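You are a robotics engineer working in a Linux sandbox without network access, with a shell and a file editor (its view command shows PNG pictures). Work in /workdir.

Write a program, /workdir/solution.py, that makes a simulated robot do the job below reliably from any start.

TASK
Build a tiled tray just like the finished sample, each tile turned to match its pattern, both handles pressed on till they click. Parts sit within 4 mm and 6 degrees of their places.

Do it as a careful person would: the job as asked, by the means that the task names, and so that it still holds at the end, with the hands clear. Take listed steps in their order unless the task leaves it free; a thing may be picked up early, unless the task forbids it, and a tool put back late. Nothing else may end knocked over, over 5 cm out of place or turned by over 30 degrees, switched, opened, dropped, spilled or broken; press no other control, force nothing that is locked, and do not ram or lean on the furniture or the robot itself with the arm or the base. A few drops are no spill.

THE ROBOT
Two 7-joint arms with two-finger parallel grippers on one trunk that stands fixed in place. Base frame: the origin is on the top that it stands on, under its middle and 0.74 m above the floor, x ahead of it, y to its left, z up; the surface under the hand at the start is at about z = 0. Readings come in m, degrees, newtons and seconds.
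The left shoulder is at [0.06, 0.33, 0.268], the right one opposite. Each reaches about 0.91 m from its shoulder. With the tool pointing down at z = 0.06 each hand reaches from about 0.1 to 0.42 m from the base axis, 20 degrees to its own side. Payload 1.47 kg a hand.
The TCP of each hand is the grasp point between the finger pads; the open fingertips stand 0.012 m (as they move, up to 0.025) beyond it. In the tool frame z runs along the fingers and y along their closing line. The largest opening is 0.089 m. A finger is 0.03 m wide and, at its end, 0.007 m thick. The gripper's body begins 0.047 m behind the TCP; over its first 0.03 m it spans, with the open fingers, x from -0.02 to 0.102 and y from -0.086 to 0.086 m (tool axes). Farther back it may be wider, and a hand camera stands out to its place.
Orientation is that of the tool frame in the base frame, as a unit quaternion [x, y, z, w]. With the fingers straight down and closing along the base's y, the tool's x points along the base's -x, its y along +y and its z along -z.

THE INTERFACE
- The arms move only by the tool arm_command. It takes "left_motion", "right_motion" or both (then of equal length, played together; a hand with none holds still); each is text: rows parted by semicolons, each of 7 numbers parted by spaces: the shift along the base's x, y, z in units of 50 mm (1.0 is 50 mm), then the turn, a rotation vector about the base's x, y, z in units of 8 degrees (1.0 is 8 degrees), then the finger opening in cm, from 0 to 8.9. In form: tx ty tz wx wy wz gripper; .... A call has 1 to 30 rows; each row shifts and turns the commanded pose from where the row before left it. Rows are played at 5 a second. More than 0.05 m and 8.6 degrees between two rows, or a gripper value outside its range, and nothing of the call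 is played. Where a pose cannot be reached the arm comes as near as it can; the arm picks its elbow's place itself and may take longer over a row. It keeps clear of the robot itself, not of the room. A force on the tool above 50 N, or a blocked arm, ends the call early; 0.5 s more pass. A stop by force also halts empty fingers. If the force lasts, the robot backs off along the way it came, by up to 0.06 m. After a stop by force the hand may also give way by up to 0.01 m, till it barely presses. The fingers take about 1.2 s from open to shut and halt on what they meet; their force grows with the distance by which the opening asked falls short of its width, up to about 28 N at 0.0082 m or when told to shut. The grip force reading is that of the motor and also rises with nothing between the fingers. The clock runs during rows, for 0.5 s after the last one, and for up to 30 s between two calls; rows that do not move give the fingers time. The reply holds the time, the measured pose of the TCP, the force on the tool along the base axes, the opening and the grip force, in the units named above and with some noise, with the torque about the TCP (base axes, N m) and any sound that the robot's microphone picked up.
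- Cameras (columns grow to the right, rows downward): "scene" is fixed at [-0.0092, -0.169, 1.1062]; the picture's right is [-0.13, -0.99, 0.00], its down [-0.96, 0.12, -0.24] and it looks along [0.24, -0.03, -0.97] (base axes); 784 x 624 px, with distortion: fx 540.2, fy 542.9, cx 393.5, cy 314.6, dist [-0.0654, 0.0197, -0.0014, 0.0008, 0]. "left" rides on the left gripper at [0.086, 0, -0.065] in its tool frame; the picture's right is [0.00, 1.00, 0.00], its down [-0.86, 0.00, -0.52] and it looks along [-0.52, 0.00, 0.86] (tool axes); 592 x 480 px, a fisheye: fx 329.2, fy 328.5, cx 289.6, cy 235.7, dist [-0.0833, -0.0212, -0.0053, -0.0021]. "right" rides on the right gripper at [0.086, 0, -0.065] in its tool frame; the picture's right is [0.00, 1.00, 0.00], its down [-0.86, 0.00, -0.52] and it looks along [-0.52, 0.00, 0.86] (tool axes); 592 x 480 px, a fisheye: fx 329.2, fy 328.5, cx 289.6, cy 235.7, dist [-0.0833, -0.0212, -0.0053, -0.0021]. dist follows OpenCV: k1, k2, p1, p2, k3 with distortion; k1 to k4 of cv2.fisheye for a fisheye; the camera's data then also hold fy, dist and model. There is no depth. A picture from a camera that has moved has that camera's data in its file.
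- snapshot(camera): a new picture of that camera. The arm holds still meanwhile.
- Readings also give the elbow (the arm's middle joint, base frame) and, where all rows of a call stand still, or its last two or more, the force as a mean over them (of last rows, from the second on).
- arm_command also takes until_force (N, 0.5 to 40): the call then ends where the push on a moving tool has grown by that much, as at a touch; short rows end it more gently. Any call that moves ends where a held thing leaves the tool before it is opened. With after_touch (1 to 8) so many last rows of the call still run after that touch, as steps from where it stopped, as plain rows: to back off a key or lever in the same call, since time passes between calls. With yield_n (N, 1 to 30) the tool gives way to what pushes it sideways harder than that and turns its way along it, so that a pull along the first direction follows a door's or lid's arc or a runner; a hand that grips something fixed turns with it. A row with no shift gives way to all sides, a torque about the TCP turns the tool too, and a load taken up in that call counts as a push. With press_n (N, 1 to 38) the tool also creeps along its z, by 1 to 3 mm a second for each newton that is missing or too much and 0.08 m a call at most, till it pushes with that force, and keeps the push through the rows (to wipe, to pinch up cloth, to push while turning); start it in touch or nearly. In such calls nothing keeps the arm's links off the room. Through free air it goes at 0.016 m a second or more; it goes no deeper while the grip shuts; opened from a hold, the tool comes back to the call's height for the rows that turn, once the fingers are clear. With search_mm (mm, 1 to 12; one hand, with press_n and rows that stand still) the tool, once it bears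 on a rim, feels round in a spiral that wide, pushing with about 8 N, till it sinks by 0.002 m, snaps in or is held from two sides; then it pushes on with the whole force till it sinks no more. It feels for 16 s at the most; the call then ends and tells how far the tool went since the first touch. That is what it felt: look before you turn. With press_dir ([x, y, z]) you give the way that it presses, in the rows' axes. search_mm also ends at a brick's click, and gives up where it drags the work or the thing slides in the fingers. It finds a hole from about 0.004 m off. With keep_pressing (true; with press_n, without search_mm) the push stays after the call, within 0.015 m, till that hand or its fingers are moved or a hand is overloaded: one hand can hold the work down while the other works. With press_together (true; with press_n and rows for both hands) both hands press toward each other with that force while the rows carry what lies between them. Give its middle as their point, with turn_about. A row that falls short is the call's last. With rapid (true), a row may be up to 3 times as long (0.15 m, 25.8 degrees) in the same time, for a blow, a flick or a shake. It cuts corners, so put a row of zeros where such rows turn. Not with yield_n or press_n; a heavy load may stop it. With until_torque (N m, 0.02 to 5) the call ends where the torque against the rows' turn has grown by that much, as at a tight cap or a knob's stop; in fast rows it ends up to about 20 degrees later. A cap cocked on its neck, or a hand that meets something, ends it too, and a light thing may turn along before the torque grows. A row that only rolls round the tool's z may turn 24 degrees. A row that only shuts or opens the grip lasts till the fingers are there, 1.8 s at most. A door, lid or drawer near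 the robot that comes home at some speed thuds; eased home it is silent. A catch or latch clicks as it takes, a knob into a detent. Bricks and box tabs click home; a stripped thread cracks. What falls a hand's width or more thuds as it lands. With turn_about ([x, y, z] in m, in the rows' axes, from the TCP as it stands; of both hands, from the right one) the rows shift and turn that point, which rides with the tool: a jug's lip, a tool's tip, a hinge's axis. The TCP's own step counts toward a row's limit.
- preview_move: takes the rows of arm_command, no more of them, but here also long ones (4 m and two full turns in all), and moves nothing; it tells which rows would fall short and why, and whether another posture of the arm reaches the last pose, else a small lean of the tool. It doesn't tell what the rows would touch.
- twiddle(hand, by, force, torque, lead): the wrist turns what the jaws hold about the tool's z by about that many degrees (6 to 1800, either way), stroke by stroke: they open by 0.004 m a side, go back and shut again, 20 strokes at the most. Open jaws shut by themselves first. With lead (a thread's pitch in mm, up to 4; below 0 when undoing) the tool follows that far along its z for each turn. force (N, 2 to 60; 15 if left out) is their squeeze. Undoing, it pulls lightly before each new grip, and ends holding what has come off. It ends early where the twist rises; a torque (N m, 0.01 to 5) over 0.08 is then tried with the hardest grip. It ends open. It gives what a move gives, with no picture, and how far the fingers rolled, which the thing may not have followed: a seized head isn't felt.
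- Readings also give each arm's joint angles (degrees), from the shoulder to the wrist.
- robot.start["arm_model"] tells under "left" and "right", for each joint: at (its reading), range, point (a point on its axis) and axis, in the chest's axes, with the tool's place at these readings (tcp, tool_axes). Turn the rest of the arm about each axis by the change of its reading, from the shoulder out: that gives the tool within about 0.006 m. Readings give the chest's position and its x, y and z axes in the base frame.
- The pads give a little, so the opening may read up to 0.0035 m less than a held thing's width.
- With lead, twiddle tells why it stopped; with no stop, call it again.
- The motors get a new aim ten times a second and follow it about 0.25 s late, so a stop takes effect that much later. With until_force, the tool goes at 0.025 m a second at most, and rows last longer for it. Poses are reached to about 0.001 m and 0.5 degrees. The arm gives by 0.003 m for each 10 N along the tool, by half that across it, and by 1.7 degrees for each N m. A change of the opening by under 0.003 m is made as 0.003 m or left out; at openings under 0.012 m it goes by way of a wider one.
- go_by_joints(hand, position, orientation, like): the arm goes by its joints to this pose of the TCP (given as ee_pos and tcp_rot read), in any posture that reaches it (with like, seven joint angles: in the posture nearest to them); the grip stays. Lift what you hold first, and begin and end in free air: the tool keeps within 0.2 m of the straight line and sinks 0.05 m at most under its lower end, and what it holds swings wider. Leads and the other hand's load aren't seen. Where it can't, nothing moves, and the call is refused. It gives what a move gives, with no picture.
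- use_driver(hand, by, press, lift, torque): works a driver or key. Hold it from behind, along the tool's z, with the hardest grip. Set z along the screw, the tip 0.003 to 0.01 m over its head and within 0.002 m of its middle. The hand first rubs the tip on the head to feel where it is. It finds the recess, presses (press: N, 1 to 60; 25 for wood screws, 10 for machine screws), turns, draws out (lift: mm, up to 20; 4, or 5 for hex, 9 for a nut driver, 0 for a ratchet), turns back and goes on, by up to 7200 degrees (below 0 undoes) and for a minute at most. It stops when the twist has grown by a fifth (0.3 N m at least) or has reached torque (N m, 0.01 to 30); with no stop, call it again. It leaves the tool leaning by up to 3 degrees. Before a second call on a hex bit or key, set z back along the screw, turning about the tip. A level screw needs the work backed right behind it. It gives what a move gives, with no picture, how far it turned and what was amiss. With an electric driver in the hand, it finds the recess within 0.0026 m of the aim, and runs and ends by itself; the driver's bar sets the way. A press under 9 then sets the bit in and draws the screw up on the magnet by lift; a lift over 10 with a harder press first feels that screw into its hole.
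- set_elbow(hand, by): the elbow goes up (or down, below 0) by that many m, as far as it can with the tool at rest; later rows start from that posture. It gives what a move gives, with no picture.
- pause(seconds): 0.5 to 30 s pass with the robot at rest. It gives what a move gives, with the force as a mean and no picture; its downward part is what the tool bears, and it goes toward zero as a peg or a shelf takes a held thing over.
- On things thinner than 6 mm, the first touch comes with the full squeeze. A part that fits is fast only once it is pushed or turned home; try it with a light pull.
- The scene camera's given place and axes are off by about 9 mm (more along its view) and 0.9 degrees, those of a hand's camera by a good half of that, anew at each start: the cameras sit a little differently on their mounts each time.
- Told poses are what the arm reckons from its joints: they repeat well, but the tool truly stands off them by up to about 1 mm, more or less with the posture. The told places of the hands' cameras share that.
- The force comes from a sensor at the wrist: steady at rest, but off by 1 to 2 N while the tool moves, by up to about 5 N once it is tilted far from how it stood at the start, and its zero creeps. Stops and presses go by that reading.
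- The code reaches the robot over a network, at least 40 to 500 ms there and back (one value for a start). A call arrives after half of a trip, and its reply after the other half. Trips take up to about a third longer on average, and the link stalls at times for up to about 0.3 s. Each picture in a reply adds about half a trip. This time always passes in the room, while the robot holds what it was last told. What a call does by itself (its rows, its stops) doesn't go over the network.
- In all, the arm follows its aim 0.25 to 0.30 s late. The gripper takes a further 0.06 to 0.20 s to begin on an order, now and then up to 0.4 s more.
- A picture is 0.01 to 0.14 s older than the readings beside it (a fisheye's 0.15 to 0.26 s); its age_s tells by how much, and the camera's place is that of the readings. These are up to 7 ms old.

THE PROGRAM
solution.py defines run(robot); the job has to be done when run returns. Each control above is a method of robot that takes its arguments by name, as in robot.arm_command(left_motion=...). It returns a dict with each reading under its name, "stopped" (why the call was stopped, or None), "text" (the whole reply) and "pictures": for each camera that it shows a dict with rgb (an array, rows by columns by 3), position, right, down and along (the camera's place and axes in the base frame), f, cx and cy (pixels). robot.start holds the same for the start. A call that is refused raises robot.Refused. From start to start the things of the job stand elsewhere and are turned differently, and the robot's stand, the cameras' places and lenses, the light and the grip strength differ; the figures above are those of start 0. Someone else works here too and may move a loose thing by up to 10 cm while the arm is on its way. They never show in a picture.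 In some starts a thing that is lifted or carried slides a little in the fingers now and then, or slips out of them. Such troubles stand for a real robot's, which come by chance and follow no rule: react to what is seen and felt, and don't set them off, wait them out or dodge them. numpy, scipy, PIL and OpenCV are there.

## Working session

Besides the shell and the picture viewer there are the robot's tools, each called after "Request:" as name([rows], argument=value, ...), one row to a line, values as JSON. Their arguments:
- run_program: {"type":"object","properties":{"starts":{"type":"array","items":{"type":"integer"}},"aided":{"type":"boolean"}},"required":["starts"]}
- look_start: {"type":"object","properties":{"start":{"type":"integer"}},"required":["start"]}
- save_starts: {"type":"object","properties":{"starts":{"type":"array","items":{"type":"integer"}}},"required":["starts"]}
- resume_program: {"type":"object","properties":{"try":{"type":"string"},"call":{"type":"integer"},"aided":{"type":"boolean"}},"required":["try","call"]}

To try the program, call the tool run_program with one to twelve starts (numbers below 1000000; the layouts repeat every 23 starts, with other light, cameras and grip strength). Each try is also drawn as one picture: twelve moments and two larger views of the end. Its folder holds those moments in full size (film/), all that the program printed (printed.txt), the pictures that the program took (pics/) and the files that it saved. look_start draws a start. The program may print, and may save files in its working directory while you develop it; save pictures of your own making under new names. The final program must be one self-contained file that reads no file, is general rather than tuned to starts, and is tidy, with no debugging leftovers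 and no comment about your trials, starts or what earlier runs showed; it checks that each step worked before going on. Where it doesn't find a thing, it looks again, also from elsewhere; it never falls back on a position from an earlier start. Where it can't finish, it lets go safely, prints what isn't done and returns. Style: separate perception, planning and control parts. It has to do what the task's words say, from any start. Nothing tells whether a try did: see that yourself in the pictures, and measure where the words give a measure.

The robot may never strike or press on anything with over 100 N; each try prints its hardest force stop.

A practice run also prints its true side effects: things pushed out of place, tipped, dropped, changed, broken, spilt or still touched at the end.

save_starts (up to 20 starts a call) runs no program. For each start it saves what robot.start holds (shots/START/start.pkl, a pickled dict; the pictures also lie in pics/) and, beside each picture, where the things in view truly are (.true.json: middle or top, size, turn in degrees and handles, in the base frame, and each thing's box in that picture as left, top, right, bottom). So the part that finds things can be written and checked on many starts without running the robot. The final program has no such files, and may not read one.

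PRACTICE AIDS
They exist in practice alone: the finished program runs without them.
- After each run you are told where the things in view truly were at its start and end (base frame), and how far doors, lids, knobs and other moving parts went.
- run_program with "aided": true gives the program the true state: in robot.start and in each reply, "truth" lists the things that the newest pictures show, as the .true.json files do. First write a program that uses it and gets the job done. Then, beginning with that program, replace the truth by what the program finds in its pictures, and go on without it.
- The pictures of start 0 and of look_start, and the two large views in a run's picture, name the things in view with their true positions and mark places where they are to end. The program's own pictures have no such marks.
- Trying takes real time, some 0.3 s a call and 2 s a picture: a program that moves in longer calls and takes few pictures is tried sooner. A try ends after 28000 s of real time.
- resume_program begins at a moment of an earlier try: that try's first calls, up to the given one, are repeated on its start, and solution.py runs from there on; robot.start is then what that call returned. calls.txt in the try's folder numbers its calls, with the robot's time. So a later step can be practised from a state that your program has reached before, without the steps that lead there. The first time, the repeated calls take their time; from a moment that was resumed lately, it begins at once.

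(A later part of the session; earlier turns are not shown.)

```bash
cd /workdir; cat src/e_plan.py src/f_hand.py
```

```text
# ======================================================================================
# Planning: the tray, the grips and free places
# ======================================================================================

LIFT = 0.055            # parts are carried this far above their places
TILE_PITCH = 0.0505     # along the finished tray
SPACED_PITCH = 0.064    # leaves room for the fingers between the tiles of a row
ROW_PITCH = 0.0512


def raised(placement, height):
    return shift(z=height) @ placement


class Slot:
    """A place for one part, in the frame of the tray's bottom. The part is first set down at its start."""

    def __init__(self, kind, place, start=None):
        self.kind, self.place, self.part = kind, place, None
        self.start = place if start is None else start

    def holds(self, placement):
        """Whether a part with that pose sits here, or on the way here from the start."""
        nearest = self.place.copy()
        nearest[0, 3] = np.clip(placement[0, 3], *sorted((self.start[0, 3], self.place[0, 3])))
        off = min(norm(apply(nearest @ half_turn, self.kind.corners) - apply(placement, self.kind.corners)).max()
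                  for half_turn in symmetries(self.kind))
        return off < (9 if self.kind is HANDLE else 5.5) * MM


def symmetries(kind):
    return [np.eye(4)] if kind in TILES else [np.eye(4), turn(Z, np.pi)]


def tile_slot(column, row):
    """The sample's pattern: blue borders face outward, and the two halves of the flower face each other."""
    if row and abs(column) > 1:
        kind, yaw = CORNER, np.arctan2(row, np.sign(column)) - np.pi / 4
    elif row or abs(column) > 1:
        kind, yaw = BORDER, np.arctan2(row, 0 if row else column)
    else:
        kind, yaw = FLOWER, np.arctan2(0, -column)
    return Slot(kind, *(flat_pose(column * pitch, row * ROW_PITCH, 9 * MM, yaw) for pitch in (TILE_PITCH, SPACED_PITCH)))


class Tray:
    """The tray's bottom and the slots on it."""

    def __init__(self, bottom):
        self.bottom = bottom
        self.long_rails = [Slot(LONG_RAIL, shift(0, side * 84.5 * MM, 10 * MM)) for side in (1, -1)]
        self.short_rails, self.handles = ([Slot(kind, flat_pose(side * 109.5 * MM, 0, height, np.pi / 2)) for side in (1, -1)]
                                          for kind, height in ((SHORT_RAIL, 10 * MM), (HANDLE, 60 * MM)))
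        self.rows = [[tile_slot(column, row) for column in (-1.5, -0.5, 0.5, 1.5)] for row in (1, -1, 0)]
        self.tiles = [slot for row in self.rows for slot in row]
        self.slots = self.long_rails + self.tiles + self.short_rails + self.handles

    def parts(self):
        return [self.bottom] + [slot.part for slot in self.slots if slot.part]

    def woodwork(self):
        return [part for part in self.parts() if "wood" in part.kind.colour]

    def move(self, change):
        for part in self.parts():
            part.pose = change @ part.pose

    def local(self, part):
        return inverse(self.bottom.pose) @ part.pose

    def row_end(self, row, outward):
        """How far a row's tiles reach toward one end of the tray."""
        return max((outward * apply(self.local(slot.part), slot.kind.corners)[:, 0]).max() for slot in row)

    def column(self, placement):
        """The slots in the three rows that are level with a tile's start."""
        return [min(row, key=lambda slot: abs(slot.start[0, 3] - placement[0, 3])) for row in self.rows]

    def gap_for(self, slot):
        """The room that the outer rows leave for a tile of the middle row."""
        return sum(abs(apply(self.local(other.part), other.kind.corners)[:, 1]).min() for other in self.column(slot.start)[:2])


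class Grip:
    """A way to hold a part: the tool's pose in the part's frame, and the width between the fingers."""

    def __init__(self, roll, yaw, pitch, along, tip_height, width, cost):
        self.pose = turn(X, roll) @ turn(Z, yaw) @ tool_pose((along, 0, tip_height), 0, pitch) @ shift(z=-fingertip(width))
        self.width, self.cost, self.roll, self.along = width, cost, roll, along


SLANTS = (0, 14 * DEG, 24 * DEG)    # a slanting hand reaches nearer to its base and farther from it


@functools.lru_cache(None)
def grips_of(kind, slant):
    """Families of grips; in each, the same grip from deep to shallow.

    Rails and handles are best held with one end right under the camera, where it can be measured.
    """
    pitches = {slant, -slant}
    if kind in TILES:
        return [[Grip(0, yaw, pitch, 0, -depth * MM, kind.width, (7.5 - depth) / 2) for depth in (7.5, 6, 4.5, 3)]
                for yaw in np.arange(4) * np.pi / 2 for pitch in pitches]
    best, families = 0.092 - kind.length / 2, []
    rolls = np.array([0, 90, -90, 180] + [95, -95, 30, -30, 60, -60] * (kind is HANDLE)) * DEG
    for roll, yaw, pitch, aside in itertools.product(rolls, (0, np.pi), pitches, (0, -0.016, -0.032, -0.06, 0.016, 0.032, 0.06)):
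        cost, upright = 40 * abs(aside), abs(np.sin(roll)) < 0.1
        if kind is not HANDLE:
            width, height = (kind.width, kind.height) if upright else (kind.height, kind.width)
            families.append([Grip(roll, yaw, pitch, best + aside, height / 2 - depth * MM, width, cost + (14 - depth) / 20)
                             for depth in (14, 8.5)])
        elif upright or abs(aside) < 0.04:
            families.append([Grip(roll, yaw, pitch, np.clip(best + aside, -0.05, 0.05), -depth * MM, 11 * MM, cost + (9 - depth) / 3)
                             for depth in (9, 6, 4.3, 3)])
    return families


def squared(held):
    """A part in the tool frame as the shut fingers leave it: midway between them and square to them."""
    side = held.pose[:3, abs(held.pose[1, :3]).argmax()]
    placement = pose(rotvec=unit(np.cross(side * np.sign(side[1]), Y)) * np.arccos(min(abs(side[1]), 1))) @ held.pose
    placement[:3, 3] = held.pose[:3, 3] * (1, 0, 1)
    return Part(held.kind, placement)


def part_spheres(part):
    """Small spheres along a part's edges, for checking the way on which it is carried."""
    points = [apply(part.pose @ solid.frame, np.array(list(itertools.product(
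        *(np.linspace(-half, half, int(half / 0.025) + 2) if half > 0.0075 else [0] for half in solid.half)))))
        for solid in part.kind.solids]
    return np.c_[np.vstack(points), np.full(sum(map(len, points)), 0.005)]


def suits_mounting(kind, grip):
    return kind in TILES or (grip.roll == 0 and kind.length / 2 + grip.along < 0.1)


def tool_tilt(tool):
    return np.pi - tilt_of(tool)


def finger_room(tool, openings, boxes):
    """How far the fingers' ends stay from some boxes and from the bench."""
    spheres = moved_spheres(tool, np.vstack([finger_spheres(opening) for opening in openings]))
    return (np.minimum(box_gaps(spheres[:, :3], *boxes).min(-1), spheres[:, 2]) - spheres[:, 3]).min()


def pick_options(part, slant, grip_costs, others):
    """Ways to come down on a part with room for the fingers; grip_costs gives None for grips of no use."""
    boxes, options = boxes_of([other for other in others if other is not part]), []
    for family in grips_of(part.kind, slant):
        tilt = tool_tilt(part.pose @ family[0].pose)
        if tilt > 28 * DEG:
            continue
        for grip, (slack, squeeze) in itertools.product(family, ((0.012, 0), (0.007, 0.8))):
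            tool = part.pose @ grip.pose
            if finger_room(tool, (grip.width, grip.width + slack), boxes) > 0 and grip_costs(grip) is not None:
                cramped = finger_room(raised(tool, 2 * MM), (grip.width + slack + 0.006,), boxes) < 0
                options.append(Reach([raised(tool, LIFT), tool], grip.cost + grip_costs(grip) + squeeze + cramped + 4 * tilt,
                                     part=part, grip=grip, opening=grip.width + slack))
                break
    return options


def over_the_tray(tray, tool):
    """A tool pose shifted till its camera looks out over the tray's edges: from outside, shadows blur them."""
    camera = inverse(tray.bottom.pose) @ tool @ NOMINAL_MOUNT
    ahead = abs(np.cross(camera[:3, 0], Z))[:2]
    inside = np.array([BOARD.length, BOARD.width]) / 2 - 0.04 + 0.028 * ahead
    step = np.clip(camera[:2, 3], -inside, inside) - camera[:2, 3]
    return shift(*tray.bottom.pose[:3, :2] @ step) @ tool


def mount_options(tray, slot, held, width, others, room):
    """Ways to lower a held part, given with its pose in the tool frame, into a slot with that much room for the fingers.

    They begin with lookouts: a rail or a handle shows best beside the tray, and the tray from above it.
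    """
    beside = shift(*0.035 * tray.bottom.pose[:3, :3] @ unit(slot.place[:3, 3] * (1, 1, 0)))
    options = []
    for half_turn in symmetries(slot.kind):
        place = slot.start @ half_turn
        tool = tray.bottom.pose @ place @ inverse(held.pose)
        across = slot.kind in TILES and abs(tool[:3, 1] @ tray.bottom.pose[:3, 0]) < 0.9
        if not across and finger_room(tool, (width, width + 0.006), boxes_of(others)) > room:
            above = raised(tool, LIFT)
            way = [over_the_tray(tray, above), above, tool]
            options.append(Reach(way, 0.0 if slot.kind in TILES else 1.5, place=place))
            if slot.kind not in TILES:
                options.append(Reach([beside @ above, *way], place=place))
    return options


class Pins:
    """Tool poses for a held rail or handle over its two pins, given the pose in which it is to sit on them.

    End 0 is the one under the camera, and x points toward it. An offset (x, y of end 0, y of end 1) and
    two heights say where the holes are, counted from the tops of their pins.
    """

    def __init__(self, seat, held):
        self.span, self.mouth, self.length = {LONG_RAIL: (0.219, -0.01, PIN_TOP), SHORT_RAIL: (0.169, 0.0, PIN_TOP - 0.01),
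                                              HANDLE: (0.169, -0.04, PIN_TOP - 0.02)}[held.kind]
        hole = turn(Z, np.pi * (held.pose[0, 0] < 0)) @ shift(self.span / 2, 0, self.mouth)
        self.top, self.in_hole = seat @ hole @ shift(z=self.length), inverse(held.pose @ hole)

    def tool(self, offset, heights):
        near, far = np.c_[[offset[0]] * 2, offset[1:], heights]
        return self.top @ pose(near, np.cross(X, near - far) / self.span) @ self.in_hole

    def hole(self, tool, end):
        """Where one hole is for a pose of the tool."""
        along = end * self.span * X
        return apply(inverse(self.top) @ tool @ inverse(self.in_hole), -along) + along

    def correct(self, near, far):
        """Takes it that the holes were level with the pins' tops when they seemed to be at these heights."""
        self.in_hole = pose((near - self.mouth) * Z, Y * (far - near) / self.span) @ shift(z=self.mouth) @ self.in_hole

    def levers(self):
        """How far each hole lies ahead of the fingers."""
        return np.array([0, -self.span]) - self.in_hole[0, 3]

    def pivot(self, end, height):
        """Takes it that the part has turned between the fingers, so that one hole meets its pin at that height."""
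        self.correct(*height * self.levers() / self.levers()[end])


class PinSearch:
    """Weighted guesses at the offset for which the holes truly line up with the pins. Each dip narrows them down."""

    PLAY = 0.95 * MM

    def __init__(self, kind, chance):
        too_short, spread = (1.4, 0.85) if kind is HANDLE else (0.6, 0.65)    # the end seems so to the camera above it
        x, y, skew = chance.standard_t(4, (3, 4000)) * [[spread], [0.55], [0.75]]
        self.chance, self.guesses, self.weights = chance, np.c_[x - too_short, y, y + skew] * MM, np.ones(len(x))

    def takes(self, spots, end):
        """For each guess, how likely a hole at some spots is to take its pin."""
        off = norm(spots[..., None, :] - self.guesses[:, [0, 1 + end]])
        return 0.5 + 0.5 * np.tanh((self.PLAY - off) / (0.3 * MM))

    def likeliest(self, end):
        """The best offset to try for one end; the far one is tried with the near one on its pin."""
        offsets = self.chance.choice(self.guesses, 300, p=self.weights / self.weights.sum())
        if end == 0:
            offsets[:, 2] = offsets[:, 1]
        chances = np.prod([self.takes(offsets[:, [0, 1 + each]], each) for each in range(end + 1)], 0)
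        return offsets[np.argmax(chances @ self.weights)]

    def note(self, spot, end, sank):
        chances = self.takes(spot, end)
        self.weights *= 0.002 + chances if sank else (1.03, 1.15)[end] - chances

    def middle(self):
        return np.average(self.guesses, 0, self.weights)


def spiral(count):
    """Offsets in a plane that spread evenly outward from zero, each about 1.8 from its neighbours."""
    steps = np.arange(count)
    return np.sqrt(steps)[:, None] * np.c_[np.cos(2.4 * steps), np.sin(2.4 * steps)]


PASSING_SLACK = 0.02


def hands_apart(a, b, width):
    """Whether two hands can be on one part at once, with these poses in its frame."""
    hand = np.vstack([hand_spheres(width + PASSING_SLACK), finger_spheres(width + PASSING_SLACK)])
    return sphere_gaps(apply(a, hand[:, :3]), hand[:, 3], apply(b, hand[:, :3]), hand[:, 3]) > 0.008


def passing_options(held, grips, leftward, rack):
    """Ways to hold a part out in the air so that the other hand can take it with one of some grips; the best first."""
    giving, options = inverse(held.pose), []
    for grip, end in itertools.product(grips, (1, -1)):
        across = unit((giving - grip.pose)[:3, 2] * (0, 1, 1)) * (1 if leftward else -1)
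        level = np.eye(4)
        level[:3, :3] = end * X, across, np.cross(end * X, across)
        flatness = (level @ (giving + grip.pose))[2, 2] / 2
        if flatness > 0.1 or not hands_apart(giving, grip.pose, grip.width):
            continue
        for y, z in itertools.product((-0.1, -0.05, 0, 0.05), (0.1, 0.13, 0.17, 0.22)):
            meeting = shift(0.36, y, z) @ level
            given, taken = meeting @ giving, meeting @ grip.pose
            cost = grip.cost + flatness + 10 * z + 3 * abs(y) + 10 * max(y - rack.pose[1, 3], 0)
            options.append(Reach([given, given @ shift(z=-0.08)], cost, grip=grip, taking=[taken @ shift(z=-0.08), taken]))
    return sorted(options, key=lambda option: option.cost)


def set_down_options(held, width, base, area, others, bottom):
    """Ways to leave a held part on a free bit of the bench round an arm's base, with the hand nearly upright."""
    tool = min((Part(held.kind, turn(X, roll)).resting().pose @ inverse(held.pose) for roll in rolls_of(held.kind)), key=tool_tilt)
    hand = moved_spheres(tool, np.vstack([hand_spheres(width + 0.008), finger_spheres(width), finger_spheres(width + 0.008)]))
    tool = raised(tool, max(0.8 * MM - (hand[:, 2] - hand[:, 3]).min(), 0))
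    spine = np.linspace(-1, 1, 9)[:, None] * X * held.kind.length / 2
    boxes, options = boxes_of(others), []
    for radius, heading, yaw in itertools.product((0.3, 0.37, 0.44, 0.52, 0.6), np.arange(-110, 111, 10) * DEG, np.arange(8) * np.pi / 4):
        spot = flat_pose(*(base + radius * rotations(Z, heading) @ X), heading + yaw)
        points = apply(spot, spine)
        room = min(box_gaps(points, *boxes).min(), (points[:, :2] - area[0]).min(), (area[1] - points[:, :2]).min())
        if room > held.kind.width / 2 + 0.035:
            down = spot @ tool
            options.append(Reach([raised(down, LIFT), down],
                                 3 * abs(radius - 0.38) + 20 * max(0.09 - room, 0)
                                 + 20 * max(0.12 - box_gaps(points, *boxes_of([bottom])).min(), 0), spot=spot))
    return options


WORKING_POINTS = grid((-0.135, -0.07, 0, 0.07, 0.135), (-0.085, -0.04, 0.04, 0.085)).reshape(-1, 3)
TRAY_COVER = grid(np.linspace(-0.1175, 0.1175, 13), np.linspace(-0.0925, 0.0925, 11)).reshape(-1, 3)


def cramping(points, fixtures):
    """By how much the hand lacks room when it works at some points, for each leading index."""
    points = points * (1, 1, 0)
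    lacks = [0.06 - box_gaps(points + 0.09 * Z, *boxes_of(fixtures)).min(-1), 0.18 - norm(points)]
    lacks += [0.225 - norm(points - (0.06, y, 0)) for y in (0.33, -0.33)]
    return np.maximum(np.max(lacks, axis=(0, -1)), 0)


def in_the_way(placements, part, margin):
    """Whether a part is within a margin of the tray's bottom at any of some poses."""
    points = np.vstack([apply(placement, TRAY_COVER) for placement in placements])
    heights = part.corners()[:, 2]
    return min(box_gaps(points * (1, 1, 0) + height * Z, *boxes_of([part])).min()
               for height in np.linspace(heights.min(), heights.max(), 4)) < margin


def roomier_place(bottom, fixtures, rack, loose):
    """A pose nearby to slide the tray's bottom to and the loose parts in its way; None if it would not be worth it."""
    steps = np.array(list(itertools.product(np.arange(-9, 10) * 0.01, np.arange(-8, 9) * 0.015, np.arange(-8, 9) * 9 * DEG)))
    goals = np.array([shift(x, y) @ bottom.pose @ turn(Z, yaw) for x, y, yaw in steps])
    lacks = cramping(rotate(goals[:, None, :3, :3], WORKING_POINTS) + goals[:, None, :3, 3], fixtures)
    costs = 12 * lacks + norm(steps[:, :2]) + 0.12 * abs(steps[:, 2])
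    best, least = None, costs[len(costs) // 2] - 0.06
    for index in np.argsort(costs):
        if costs[index] >= least:
            break
        way = [blend(bottom.pose, goals[index], share) for share in (0.25, 0.5, 0.75, 1)]
        if not in_the_way(way, rack, 0.006) and not in_the_way(way[-1:], rack, 0.025):
            blockers = [part for part in loose if in_the_way(way, part, 0.008)]
            if costs[index] + 0.04 * len(blockers) < least:
                best, least = (goals[index], blockers), costs[index] + 0.04 * len(blockers)
    return best


# ======================================================================================
# Control: one hand
# ======================================================================================

WIDE_OPEN = 0.089


class Trouble(Exception):
    """A step did not work out."""


class Hand:
    """An arm with its gripper and camera."""

    def __init__(self, robot, side, readings):
        self.robot, self.side, self.readings = robot, side, readings
        self.arm = Arm(side, robot.start["arm_model"][side])
        self.camera = Camera()
        self.aim, self.opening = self.tool, WIDE_OPEN   # what the robot was last told
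        self.held, self.held_width = None, 0.0          # a Part, with its pose in the tool frame
        self.sounds = []

    def reading(self, name):
        return np.array(self.readings[f"{self.side}_{name}"], float)

    @property
    def tool(self):
        return pose(self.reading("ee_pos"), Rotation.from_quat(self.reading("tcp_rot")).as_rotvec())

    @property
    def posture(self):
        return self.reading("joint angles") * DEG

    @property
    def width(self):
        return float(self.reading("gripper_width"))

    @property
    def nodding_torque(self):
        """The torque about the line along which the fingers close."""
        return self.reading("torque") @ self.tool[:3, 1]

    def grips(self, width):
        return -5 * MM < self.width - width < 2 * MM

    def heard_click(self):
        """Whether something has clicked since this was last asked."""
        sounds, self.sounds = self.sounds, []
        return any(word in sound for sound in sounds for word in ("snap", "click"))

    def spheres(self):
        held = [part_spheres(self.held)] if self.held else []
        return np.vstack([hand_spheres(self.width), finger_spheres(self.width)] + held)

    def _take_in(self, reply, aims):
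        """Notes a reply, and how far along its aims the tool got. Gives the reason if it was stopped."""
        self.readings.update(reply)
        self.sounds += [str(reply["heard"])] if reply.get("heard") else []
        self.aim = aims[-1]
        row = re.search(r"row (\d+)", reply["stopped"] or "")
        if "is now the measured one" in reply["text"] or (reply["stopped"] and not row):
            self.aim = self.tool
        elif row:       # the aim falls back to where the tool is, but stays turned as in that row
            last = min(int(row[1]), len(aims) - 1)
            self.aim = pose(self.reading("ee_pos"), rotvec_of(blend(aims[last - 1], aims[last], 0.7)))
        if self.held and not self.grips(self.held_width):
            lost, self.held = self.held, None
            raise Trouble(f"a {lost.kind.name} is not in the {self.side} hand")
        return reply["stopped"]

    def view_of(self, picture):
        return View(picture, self.camera, self.reading("ee_pos"), self.width)

    def look(self):
        return self.view_of(self.robot.snapshot(camera=self.side)["pictures"][self.side])

    def go(self, posture):
        """Goes straight in the joints to a posture. Tells whether the robot took the order."""
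        goal = self.arm.tool_poses(posture)
        try:
            reply = self.robot.go_by_joints(hand=self.side, position=goal[:3, 3].tolist(), like=(posture / DEG).tolist(),
                                            orientation=Rotation.from_matrix(goal[:3, :3]).as_quat().tolist())
        except self.robot.Refused:
            return False
        if self._take_in(reply, [self.aim, goal]) or gap_between(self.tool, goal)[0] > 0.01:
            self.aim = self.tool
            raise Trouble(f"the {self.side} arm was stopped on its way: {reply['stopped']}")
        return True

    def play(self, goals, step, **options):
        """Takes the tool straight from pose to pose in rows of a step's length. Gives the reason if it was stopped."""
        aims = [self.aim]
        for start, goal in zip([self.aim, *goals], goals):
            distance, angle = gap_between(start, goal)
            count = int(max(distance / step, angle / (350 * DEG * step))) + 1
            aims += [blend(start, goal, (row + 1) / count) for row in range(count)]
        for first in range(0, len(aims) - 1, 30):
            some = aims[first:first + 31]
            rows = [np.r_[(b - a)[:3, 3] / 0.05, rotvec_of(b @ inverse(a)) / (8 * DEG), self.opening * 100]
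                    for a, b in zip(some, some[1:])]
            motion = ";".join(" ".join(f"{value:.5f}" for value in row) for row in rows)
            stopped = self._take_in(self.robot.arm_command(**{f"{self.side}_motion": motion}, **options), some)
            if stopped:
                return stopped
        return None

    def move(self, *goals, step=0.02):
        """Moves through free air. The rows are relative, so what the tool misses its goal by is made up for in the next move."""
        if abs(goals[-1] - self.aim).max() < 1e-5:
            return
        if self.play(goals, step) or gap_between(self.tool, goals[-1])[0] > 5 * MM:
            raise Trouble(f"the {self.side} hand does not get to where it should")
        distance, angle = gap_between(self.tool, self.aim)
        self.aim = pose(blend(self.aim, self.tool, 1 if distance > MM else 0.5)[:3, 3],
                        rotvec_of(self.tool if angle > 0.35 * DEG else self.aim))

    def rise(self, height):
        self.play([raised(self.aim, min(height, 0.012)), raised(self.aim, height)], 0.02)

    def feel(self, goal, step, force):
        """Moves till the goal or till a touch. Gives the distance that is left."""
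        way = unit((goal - self.aim)[:3, 3])
        self.play([goal], step, until_force=force)
        return (goal - self.tool)[:3, 3] @ way

    def open_to(self, opening):
        if abs(opening - self.opening) > MM:
            self.opening = opening
            self.play([self.aim], 0.02)

    def grasp(self, part, width):
        """Shuts on a part that lies between the fingers, which centres it and turns it square to them."""
        self.held, self.held_width = squared(Part(part.kind, inverse(self.tool) @ part.pose)), width
        self.open_to(max(width - 0.01, 0))

    def release(self, slack):
        """Opens a little. Gives the part as it was last held."""
        part, self.held = Part(self.held.kind, self.tool @ self.held.pose), None
        self.open_to(self.held_width + slack)
        return part
```

```bash
cd /workdir; cat src/g_cell.py
```

```text
# ======================================================================================
# Control: both hands at the bench, and keeping track of what lies on it
# ======================================================================================

PART_COUNTS = {LONG_RAIL: 2, SHORT_RAIL: 2, HANDLE: 2, CORNER: 4, BORDER: 6, FLOWER: 2}
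CALIBRATION_LOOKS = [(.08, 0, .15), (.1, -.1, .3), (0, -.07, .15), (-.08, 0, .15), (-.1, .1, .3), (0, .06, .18), (0, 0, .15),
                     (-.1, -.1, .26), (.1, .1, .26), (-.06, -.06, .16), (.06, .06, .16), (0, -.12, .22), (0, 0, .2)]
SURVEY_POINTS = [(.26, .02), (.4, .02), (.2, -.27), (.42, -.27), (.45, -.5), (.42, -.7), (.17, -.68), (.2, -.48)]


class Cell:
    """The two hands, and what is known of the bench and the parts on it."""

    def __init__(self, robot):
        readings = dict(robot.start)
        self.left, self.right = self.hands = [Hand(robot, side, readings) for side in ("left", "right")]
        self.first_views = {hand: hand.view_of(robot.start["pictures"][hand.side]) for hand in self.hands}
        self.active, self.parking, self.refused = None, {}, []
        self.fixtures, self.rack, self.area = [], None, None
        self.tray, self.loose = None, []
        self.chance = np.random.default_rng(0)

    def other(self, hand):
        return self.left if hand is self.right else self.right

    def parts(self):
        """The low things on the bench."""
        return ([self.rack] if self.rack else []) + (self.tray.parts() if self.tray else []) + self.loose

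    def take_away(self, part):
        self.loose = [other for other in self.loose if other is not part]
        for slot in self.tray.slots:
            slot.part = None if slot.part is part else slot.part

    def scenery(self, view=None, hand=None):
        """All that may hide a thing, with what a hand carries."""
        carried = [Part(hand.held.kind, view.tool @ hand.held.pose)] if hand and hand.held else []
        return self.fixtures + [Part(PEDESTALS, np.eye(4))] + self.parts() + carried

    # ---- getting about

    def obstacles(self, hand):
        """What a hand has to keep clear of once it is given the bench."""
        other = self.other(hand)
        posture = self.parking_of(other) if other is self.active else other.posture
        return Obstacles(hand.arm, self.fixtures, self.parts(), other.arm.spheres(posture, other.spheres())[:2])

    def plan(self, hand, options, opening=None):
        """The best of some ways, for the hand as it is or, where the fingers' room is already checked, for an opening."""
        spheres = hand.spheres() if opening is None else hand_spheres(opening)
        return best_reach(self.obstacles(hand), options, spheres, hand.posture)

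    def travel_to(self, hand, posture):
        for _ in range(8):
            route = plan_route(self.obstacles(hand), hand.posture, posture, hand.spheres(), self.refused, bool(hand.held))
            if route is None:
                break
            while route and hand.go(route[0]):
                route.pop(0)
            if not route:
                return
            self.refused.append((hand.posture, route[0]))
        raise Trouble(f"no clear way for the {hand.side} arm")

    def parking_of(self, hand):
        """A posture that is up and out of the other hand's way."""
        if hand not in self.parking:
            outward = 1 if hand is self.left else -1
            options = [Reach([tool_pose(hand.arm.base + (0.3 * np.cos(heading), 0.3 * np.sin(heading), 0.3), heading + yaw)],
                             -2 * outward * heading)
                       for heading in outward * np.arange(0, 71, 10) * DEG for yaw in np.array([90, 180, 270]) * DEG]
            reach = best_reach(Obstacles(hand.arm, self.fixtures, [], (MAST[:, :3], MAST[:, 3])), options, hand_spheres(WIDE_OPEN))
            if reach is None:
                raise Trouble(f"no place to park the {hand.side} hand")
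            self.parking[hand] = reach.posture
        return self.parking[hand]

    def make_way_for(self, hand):
        if hand is not self.active:
            self.travel_to(self.other(hand), self.parking_of(self.other(hand)))
            self.active = hand

    def use(self, hand):
        """Gives the bench to a hand and makes its camera ready."""
        self.make_way_for(hand)
        if not hand.camera.calibrated:
            self.calibrate(hand)

    # ---- looking

    def look_at(self, hand, target, distance, unlike=()):
        """Takes a picture of a point from about that far, if it can from another side than some earlier views."""
        reach = self.plan(hand, viewing_options(target, distance, [yaw_of(view.tool) + np.pi for view in unlike]))
        if reach is None:
            raise Trouble(f"the {hand.side} hand cannot look at {np.round(target, 2)}")
        self.travel_to(hand, reach.posture)
        return hand.look()

    def find_rack(self):
        """Finds the twelve tiles, and by them the rack and the bench's fixtures."""
        for hand, view in self.first_views.items():
            hand.camera.white = bench_colour([view])
        view = self.first_views[self.left]
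        tiles = find_tiles(view, np.array([RACK_X, view.eye[1], TILE_ON_RACK]), 0.3)
        for attempt in range(8):
            middle = np.array([RACK_X, 0.3 - 0.1 * attempt, TILE_ON_RACK])
            if tiles:
                middle[1] = rack_middle(tiles)
                self.fixtures, self.rack = [Part(FIXTURES, shift(y=middle[1]))], Part(RACK, shift(y=middle[1]))
                self.area, self.loose = BENCH_TOP + (0, middle[1]), tiles
            if len(tiles) >= (12 if attempt < 3 else 10):
                return
            view = self.look_at(self.left, middle, 0.32, [view] if attempt else [])
            tiles = apart(find_tiles(view, middle, 0.3) + tiles, 0.04)
        raise Trouble(f"found {len(tiles)} of the twelve tiles")

    def calibrate(self, hand):
        """Looks at the tiles from all sides and from near and far, to find how the hand's camera sits."""
        tiles = [part for part in self.parts() if part.kind in TILES]
        centre = np.append(np.median([tile.pose[:2, 3] for tile in tiles], axis=0), TILE_ON_RACK)
        toward = (hand.arm.base - centre)[:2]
        centre[:2] += unit(toward) * np.clip(norm(toward) - 0.5, 0, 0.08)
        views = []
        for x, y, distance in CALIBRATION_LOOKS:
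            try:
                views.append(self.look_at(hand, centre + (x, y, 0), distance, views[-3:]))
            except Trouble:
                continue
            if len(views) >= 7:
                hand.camera.white = bench_colour(views + [self.first_views[hand]])
                hand.camera.calibrated = calibrate(hand.camera, views, centre)
                if hand.camera.calibrated:
                    return
        raise Trouble(f"could not calibrate the {hand.side} camera")

    def survey(self):
        """Finds the tray and all parts anew, looking from other sides while any is missing. Names what stays missing."""
        self.use(self.right)
        self.right.open_to(WIDE_OPEN)
        views, taken = [], {}
        for distance in (0.34, 0.28, 0.24):
            earlier, views = views, []
            looks = [("tray", self.tray.bottom.pose[:3, 3], 0.21)] * 2 if self.tray else []
            looks += [(point, apply(self.rack.pose, (*point, 0)), distance) for point in SURVEY_POINTS]
            for name, target, away in looks:
                target = target + self.chance.uniform(-0.015, 0.015, 3) * (1, 1, 0)
                try:
                    views.append(self.look_at(self.right, target, away, taken.get(name, [])))
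                    taken[name] = views[-1:]
                except Trouble:
                    continue
            missing = self.take_stock(views, earlier)
            if not missing:
                break
        return missing

    def take_stock(self, views, earlier):
        """Sorts what some pictures show into the tray's slots and the loose parts. Names what is missing."""
        self.loose = []
        if not self.find_tray(views):
            return [BOARD.name]
        tray = self.tray
        for slot in tray.tiles:
            slot.part = None
        for kind in (*RAILS, HANDLE):
            for part in find_shapes(views, kind, self.lacking(kind), self.area, self.scenery()):
                self.sort_in(part)
            for slot in tray.slots:
                if slot.kind is kind and self.lacking(kind):
                    slot.part = slot.part or self.part_in(slot, views)
        for tile in all_tiles(views + earlier, self.scenery()):
            self.sort_in(tile)
        return [kind.name for kind in PART_COUNTS if self.lacking(kind)]

    def lacking(self, kind):
        return max(PART_COUNTS[kind] - sum(part.kind is kind for part in self.parts()), 0)

    def sort_in(self, part):
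        for slot in self.tray.slots:
            if slot.kind is part.kind and not slot.part and slot.holds(self.tray.local(part)):
                slot.part = part
                return
        self.loose.append(part)

    def find_tray(self, views):
        """Finds the tray as it is built so far, wherever it stands."""
        if self.tray is None:
            bottoms = find_shapes(views, BOARD, 1, self.area, self.scenery())
            self.tray = Tray(bottoms[0]) if bottoms else None
            return bool(bottoms)
        if self.fit_tray(views):
            return True
        woodwork, others = self.tray.woodwork(), [part for part in self.scenery() if part not in self.tray.parts()]
        anchor, fits = woodwork[:2][-1], []
        for guess in footprint_guesses(views, Part(anchor.kind, shift(z=anchor.pose[2, 3])), self.area, others, 6):
            for half_turn in symmetries(anchor.kind):
                jump = guess.pose @ half_turn @ inverse(anchor.pose)
                change, match = fit_outlines(views, [Part(part.kind, jump @ part.pose) for part in woodwork], flat_doubt(4, 2.5), others)
                fits.append((match - 0.05 * abs(yaw_of(jump)), change @ jump))
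        match, change = max(fits, key=lambda fit: fit[0], default=(0, None))
        if match > 0.6:
            self.tray.move(change)
        return match > 0.6

    def follow_tray(self, hand, view=None):
        """Brings the tray's pose up to date from where the hand is. An empty hand may leave for a better look."""
        views, posture = [view or hand.look()], hand.posture
        while not self.fit_tray(views[-1:], hand):
            if hand.held or len(views) == 3:
                raise Trouble("the tray is no longer where it was")
            views.append(self.look_at(hand, self.tray.bottom.pose[:3, 3], 0.2, views))
        if len(views) > 1:
            self.travel_to(hand, posture)

    def fit_tray(self, views, hand=None):
        """Fits the tray where it is believed to be. Tells whether it is there."""
        bottom = self.tray.bottom.pose
        self.tray.move(flat_pose(*bottom[:2, 3], 8 * MM, yaw_of(bottom)) @ inverse(bottom))
        change, match = fit_outlines(views, self.tray.woodwork(), flat_doubt(2, 1), self.scenery(views[0], hand))
        if match > 0.6:
            self.tray.move(change)
        return match > 0.6

    def part_in(self, slot, views):
        """The part that the pictures show at a slot's start, or None."""
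        expected = Part(slot.kind, self.tray.bottom.pose @ slot.start)
        doubt = Doubt((1.5, 1.5, 1.5), (1, 1, 2)) if slot.kind in TILES else Doubt((.5, .5, 2 if slot.kind is HANDLE else .3), (.2, .2, .2))
        part, match = fit_part(views, expected, doubt, [other for other in self.scenery() if other is not slot.part])
        return part if slot.holds(self.tray.local(part)) and match > good_match(slot.kind) else None

    def check_held(self, hand, view):
        """Finds how far a part has slid in the fingers, if need be in other light and against another ground."""
        views, posture = [view], hand.posture
        while (slid := self.measure_held(hand, views[-1])) is None:
            if len(views) == 3:
                raise Trouble(f"the {hand.held.kind.name} does not sit in the fingers as it should")
            ground = blend(view.tool, self.tray.bottom.pose, len(views) / 2)[:3, 3] * (1, 1, 0)
            views.append(self.look_at(hand, ground, 0.22, views))
        if len(views) > 1:
            self.travel_to(hand, posture)
        return slid

    def measure_held(self, hand, view):
        """Finds how a part sits in the fingers. Tells how far it has slid, or None if it is not seen.

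        Its depth shows poorly, so that is taken to be as gripped unless it has clearly sunk or slid.
        """
        kind, frame = hand.held.kind, view.tool @ shift(z=fingertip(hand.held_width) - 0.005)
        usual, wide = Doubt((3, 0.5, 0.3), (0.5, 1.5, 0.3), frame), Doubt((6, 0.5, 5), (2, 6, 0.5), frame)
        expected, others = Part(kind, view.tool @ hand.held.pose), self.scenery()
        free, free_match = fit_part([view], expected, wide, others)
        part, match = fit_part([view], expected, usual, others)
        slides = free.corners() - expected.corners()
        slid = (norm(slides).max() > 6 * MM or slides[:, 2].mean() < -1.8 * MM) if kind in TILES else norm(slides).max() > 14 * MM
        if free_match > good_match(kind) and (slid or match < 0.5):
            part = fit_part([view], free, wide, others)[0]
        elif match < 0.5:
            return None
        hand.held.pose = inverse(view.tool) @ part.pose
        return norm(part.corners() - expected.corners()).max()
```

```bash
cd /workdir; sed -n 1,280p src/h_build.py
```

```text
# ======================================================================================
# Control: the steps of the job
# ======================================================================================

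FINGER_THICKNESS = 7 * MM
ROW_END = 99 * MM       # where the outer edge of a row is pushed to
# Places along a handle and forces in N; with no force given, the robot's own stop at 50 N ends the press.
HANDLE_PRESSES = [(0, 30), (0, 40), (0, None), (0.045, 40), (-0.045, 40), (0, None)]
MAX_STEPS = 120
MAX_SETBACKS = 12       # in a row, with no part mounted in between


class Builder:
    def __init__(self, cell):
        self.cell, self.chance = cell, cell.chance
        self.setbacks = 0       # since a part was last mounted
        self.failed_slides = 0
        self.clicked, self.pressed = [], []

    def hands_for(self, kind):
        """The hands to try, the one nearer to the rack first for tiles."""
        cell = self.cell
        return [cell.left, cell.right] if kind in TILES and cell.rack.pose[1, 3] > 0.15 else [cell.right, cell.left]

    def plan(self, hand, options, opening):
        """The best of some ways; after setbacks, chance has a say so that the same one is not tried again and again."""
        for option in options:
            option.cost += self.chance.uniform(0, 0.6 * min(self.setbacks, 5))
        return self.cell.plan(hand, options, opening) if options else None

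    # ---- taking and leaving

    def plan_pick(self, parts, grip_costs=lambda hand, grip: 0.0):
        """The hand that can best take one of some parts, and its way; None if there is none."""
        for slant in SLANTS:
            plans = []
            for rank, hand in enumerate(self.hands_for(parts[0].kind)):
                options = [option for part in parts
                           for option in pick_options(part, slant, functools.partial(grip_costs, hand), self.cell.parts())]
                reach = self.plan(hand, options, max((option.opening for option in options), default=0))
                plans += [(reach.cost + 2 * rank, hand, reach)] if reach else []
            if plans:
                return min(plans, key=lambda plan: plan[0])[1:]
        return None

    def come_down(self, hand, goal):
        hand.move(raised(goal, LIFT - 0.012), raised(goal, 0.022))
        for step in (4 * MM, 2 * MM):
            hand.feel(goal, step, 3)
            if gap_between(hand.tool, goal)[0] < 2 * MM:
                return
        raise Trouble("the fingers met something on their way down")

    def pick(self, hand, reach):
        cell, part = self.cell, reach.part
        cell.use(hand)
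        hand.open_to(reach.opening)
        cell.travel_to(hand, reach.posture)
        views = [hand.look()]
        seen, match = fit_loose(views, part, cell.scenery())
        if match < good_match(part.kind):
            seen, match = fit_loose([cell.look_at(hand, part.pose[:3, 3], 0.2, views)], part, cell.scenery())
            if match < good_match(part.kind):
                raise Trouble(f"a {part.kind.name} is no longer where it was")
            cell.travel_to(hand, reach.posture)
        part.pose = seen.pose
        self.come_down(hand, part.pose @ reach.grip.pose)
        cell.take_away(part)
        hand.grasp(part, reach.grip.width)
        hand.rise(LIFT)

    def set_down(self, hand, taker, reserved=()):
        """Leaves the held part on a free bit of the bench, where a hand will easily take it."""
        cell = self.cell
        cell.make_way_for(hand)
        options = set_down_options(hand.held, hand.held_width, taker.arm.base, cell.area, [*cell.scenery(), *reserved], cell.tray.bottom)
        options.sort(key=lambda option: option.cost + 3 * norm(option.spot[:2, 3] - hand.tool[:2, 3]))
        batches = (options[first:first + 60] for first in range(0, len(options), 60))
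        reach = next(filter(None, (self.plan(hand, batch, hand.held_width + 0.008) for batch in batches)), None)
        if reach is None:
            raise Trouble(f"no free place for a {hand.held.kind.name}")
        cell.travel_to(hand, reach.posture)
        hand.move(raised(reach.poses[1], 0.025))
        hand.feel(raised(reach.poses[1], -MM), 3 * MM, 5)
        cell.loose.append(hand.release(0.008))
        hand.move(hand.aim @ shift(z=-0.02), reach.poses[0])

    def pick_anyhow(self, parts):
        """Takes one of some parts with any hand and grip or, if none can be got at, a part beside them. Gives the hand."""
        cell = self.cell
        movable = cell.loose + [slot.part for slot in cell.tray.tiles if slot.part]
        beside = [other for other in movable if other not in parts
                  and box_gaps(part_spheres(other)[:, :3], *boxes_of(parts)).min() < 0.03]
        plan = self.plan_pick(parts) or (beside and self.plan_pick(beside))
        if not plan:
            raise Trouble(f"no hand can take a {parts[0].kind.name}")
        hand, reach = plan
        self.pick(hand, reach)
        cell.measure_held(hand, hand.look())
        return hand

    def shift_aside(self, parts, reserved=()):
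        """Moves one of some parts out of the way."""
        hand = self.pick_anyhow(parts)
        self.set_down(hand, self.hands_for(hand.held.kind)[0], reserved)

    def pass_on(self, giver, grips):
        """Hands the held part over in the air to the other hand, which takes it with one of some grips."""
        cell, taker, kind = self.cell, self.cell.other(giver), giver.held.kind
        for option in passing_options(giver.held, grips, giver is cell.right, cell.rack):
            giving = cell.plan(giver, [option])
            taking = giving and best_reach(
                Obstacles(taker.arm, cell.fixtures, cell.parts(), giver.arm.spheres(giving.posture, np.zeros((0, 4)))[:2]),
                [Reach(option.taking)], hand_spheres(option.grip.width + PASSING_SLACK), taker.posture)
            if taking:
                break
        else:
            raise Trouble(f"a {kind.name} cannot be passed from hand to hand")
        cell.active = None
        cell.travel_to(giver, giving.posture)
        taker.open_to(option.grip.width + PASSING_SLACK)
        cell.travel_to(taker, taking.posture)
        try:
            part = Part(kind, giver.tool @ giver.held.pose)
            if taker.feel(part.pose @ option.grip.pose, 5 * MM, 6) > 4 * MM:
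                raise Trouble("the fingers met something on their way to the other hand")
            taker.grasp(part, option.grip.width)
        finally:
            leaver = giver if taker.held else taker
            leaver.held = None
            leaver.open_to(leaver.width + PASSING_SLACK)
            leaver.move(leaver.aim @ shift(z=-0.08), step=0.01)
        cell.make_way_for(taker)

    def turn_upright(self, hand, grips):
        """Gets one of some grips on a held bar that lay on its side or its back, by way of the other hand."""
        held = hand.held
        between = [family[0] for family in grips_of(held.kind, 0) if abs(family[0].along) < 0.07
                   and round(abs(family[0].roll) / DEG) in (90, 180)
                   and any(hands_apart(family[0].pose, grip.pose, grip.width) for grip in grips)]
        self.pass_on(hand, between)
        self.pass_on(self.cell.other(hand), grips)

    def slide_tray(self, goal):
        """Takes hold of a rail that sits on its pins and slides the tray over the bench."""
        cell, hand, tray = self.cell, self.cell.right, self.cell.tray
        self.failed_slides += 1
        cell.use(hand)
        options = [option for slot in tray.long_rails if slot.part for slant in SLANTS
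                   for option in pick_options(slot.part, slant, lambda grip: 40 * abs(grip.along) - grip.cost, cell.parts())]
        for option in options:
            option.in_tray = inverse(tray.bottom.pose) @ option.poses[1]
            option.poses = [over_the_tray(tray, option.poses[0]), *option.poses, goal @ option.in_tray, raised(goal @ option.in_tray, LIFT)]
        reach = self.plan(hand, options, 0.028)
        if reach is None:
            raise Trouble("the tray cannot be slid to a roomier place")
        hand.open_to(reach.opening)
        cell.travel_to(hand, reach.posture)
        cell.follow_tray(hand)
        self.come_down(hand, tray.bottom.pose @ reach.in_tray)
        hand.open_to(0.006)
        if not hand.grips(reach.grip.width):
            raise Trouble("the tray's rail is not between the fingers")
        start = hand.aim
        way = [blend(tray.bottom.pose, goal, share) @ inverse(tray.bottom.pose) @ start for share in (0.25, 0.5, 0.75, 1)]
        hand.play(way, 5 * MM, until_force=14)
        tray.move(hand.aim @ inverse(start))
        hand.open_to(0.022)
        hand.rise(LIFT)
        cell.follow_tray(hand, cell.look_at(hand, tray.bottom.pose[:3, 3], 0.22))
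        self.failed_slides -= gap_between(tray.bottom.pose, goal)[0] < 0.01

    # ---- filling a slot

    def fill(self, slot):
        """Fetches a part and mounts it. One that cannot be mounted as it lies is turned upright or shifted to a better place."""
        cell = self.cell
        parts = [part for part in cell.loose if part.kind is slot.kind]

        @functools.lru_cache(None)
        def mounting_cost(hand, grip):
            options = suits_mounting(slot.kind, grip) and mount_options(
                cell.tray, slot, Part(slot.kind, inverse(grip.pose)), grip.width, cell.parts(), 0.2 * MM)
            reach = options and best_reach(cell.obstacles(hand), options, hand_spheres(grip.width + 0.006))
            return reach.cost if reach else None

        plan = self.plan_pick(parts, mounting_cost)
        if plan:
            self.pick(*plan)
            return self.mount(plan[0], slot)
        for slant, hand in itertools.product(SLANTS, self.hands_for(slot.kind)):
            deepest = (next((grip for grip in family if mounting_cost(hand, grip) is not None), None)
                       for family in grips_of(slot.kind, slant))
            grips = list(filter(None, deepest))
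            if not grips:
                continue
            holder = self.pick_anyhow(parts)
            if slot.kind in TILES or holder.held.kind is not slot.kind or holder.held.pose[2, 2] < -0.85:
                self.setbacks += 0.5
                return self.set_down(holder, hand)
            self.turn_upright(holder, grips) if holder is hand else self.pass_on(holder, grips)
            return self.mount(hand, slot)
        raise Trouble(f"the place of a {slot.kind.name} cannot be reached")

    def mount(self, hand, slot):
        cell = self.cell
        for _ in range(3):      # a part that has slid in the fingers calls for a new plan
            options = mount_options(cell.tray, slot, hand.held, hand.held_width, cell.parts(), -MM)
            reach = self.plan(hand, options, hand.held_width + 0.006)
            if reach is None:
                raise Trouble(f"the {slot.kind.name} cannot be brought to its place")
            cell.travel_to(hand, reach.posture)
            if self.take_bearings(hand, reach.poses[:-2]) < 8 * MM:
                break
        else:
            raise Trouble(f"the {slot.kind.name} does not stay put in the fingers")
        self.lay_tile(hand, reach.place, reach.poses[:-2]) if slot.kind in TILES else self.slip_on_pins(hand, reach.place)
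        hand.release(0.006)
        slot.part = Part(slot.kind, cell.tray.bottom.pose @ slot.start)
        hand.rise(LIFT)
        hand.move(reach.poses[-3])
        views = [hand.look()]
        cell.follow_tray(hand, views[0])
        slot.part = cell.part_in(slot, views) or cell.part_in(slot, [cell.look_at(hand, slot.part.pose[:3, 3], 0.2, views)])
        if slot.part is None:
            raise Trouble(f"the {slot.kind.name} does not sit in its place")
        self.setbacks = 0

    def take_bearings(self, hand, lookouts):
        """Measures the held part from the first lookout and the tray from the last. Tells how far the part has slid."""
        hand.move(lookouts[0])
        view = hand.look()
        slid = self.cell.check_held(hand, view)
        if len(lookouts) > 1:
            hand.move(lookouts[-1])
            view = hand.look()
        self.cell.follow_tray(hand, view)
        return slid

    def lay_tile(self, hand, place, lookouts):
        """Lowers a tile. One that belongs at a rail goes down a little way from it and is slid up to it."""
        tray = self.cell.tray
        side = np.sign(np.round(place[1, 3], 2))
        run_up = 0 if tray.column(place)[2].part else 3 * MM * side
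        for spread in np.linspace(-0.4, 1.6, 8).clip(0) * MM:
            aside = shift(0, self.chance.uniform(-spread, spread) - run_up, 0.3 * MM)
            goal = tray.bottom.pose @ aside @ place @ inverse(hand.held.pose)
            hand.move(raised(goal, LIFT - 0.012), raised(goal, 0.024))
            left = hand.feel(goal, 3 * MM, 3)
            if left < 6 * MM:
                if run_up:
                    clear = raised(goal, max(left, 0) + 0.8 * MM)
                    hand.play([clear, shift(*tray.bottom.pose[:3, 1] * (run_up + 1.2 * MM * side)) @ clear], 2 * MM)
                return
            hand.move(raised(goal, LIFT - 0.012))
            if self.take_bearings(hand, lookouts) > 14 * MM:
                break
        raise Trouble(f"the {hand.held.kind.name} does not go down into its place")

    def touch_pins(self, hand, pins):
        """Touches the tops of the pins beside the holes, since the camera cannot tell how high the part's ends hang."""
        def aim(*heights):
            return pins.tool(np.array([0, 5.5, 5.5]) * MM, np.array(heights) * MM)

        hand.move(raised(aim(0, 0), LIFT - pins.length - 0.008))
        for end, start, goal in ((0, (9, 26), (-8, 9)), (1, (5, 12), (5, -12))):
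            hand.move(aim(*start), step=8 * MM)
            if not hand.play([aim(*goal)], 0.7 * MM, until_force=2):
                raise Trouble(f"the {hand.held.kind.name} finds no pin under it")
            pins.correct(*np.eye(2)[end] * pins.hole(hand.tool, end)[2])
            hand.move(aim(*start), step=8 * MM)

    def dip(self, hand, pins, goal, end):
        """Lowers one end of the held part. Gives where its hole got to, and whether that went over the pin."""
        force, torque = np.clip(end * 0.27 / abs(pins.levers()[1]), 2, 3.2), hand.nodding_torque
        for _ in range(3):      # a stop above the pin's top or well below it comes from rubbing
            stopped = hand.play([goal], 0.7 * MM, until_force=force)
            hole = pins.hole(hand.tool, end)
            if not stopped or -3.5 * MM < hole[2] < 0.7 * MM:
                break
```

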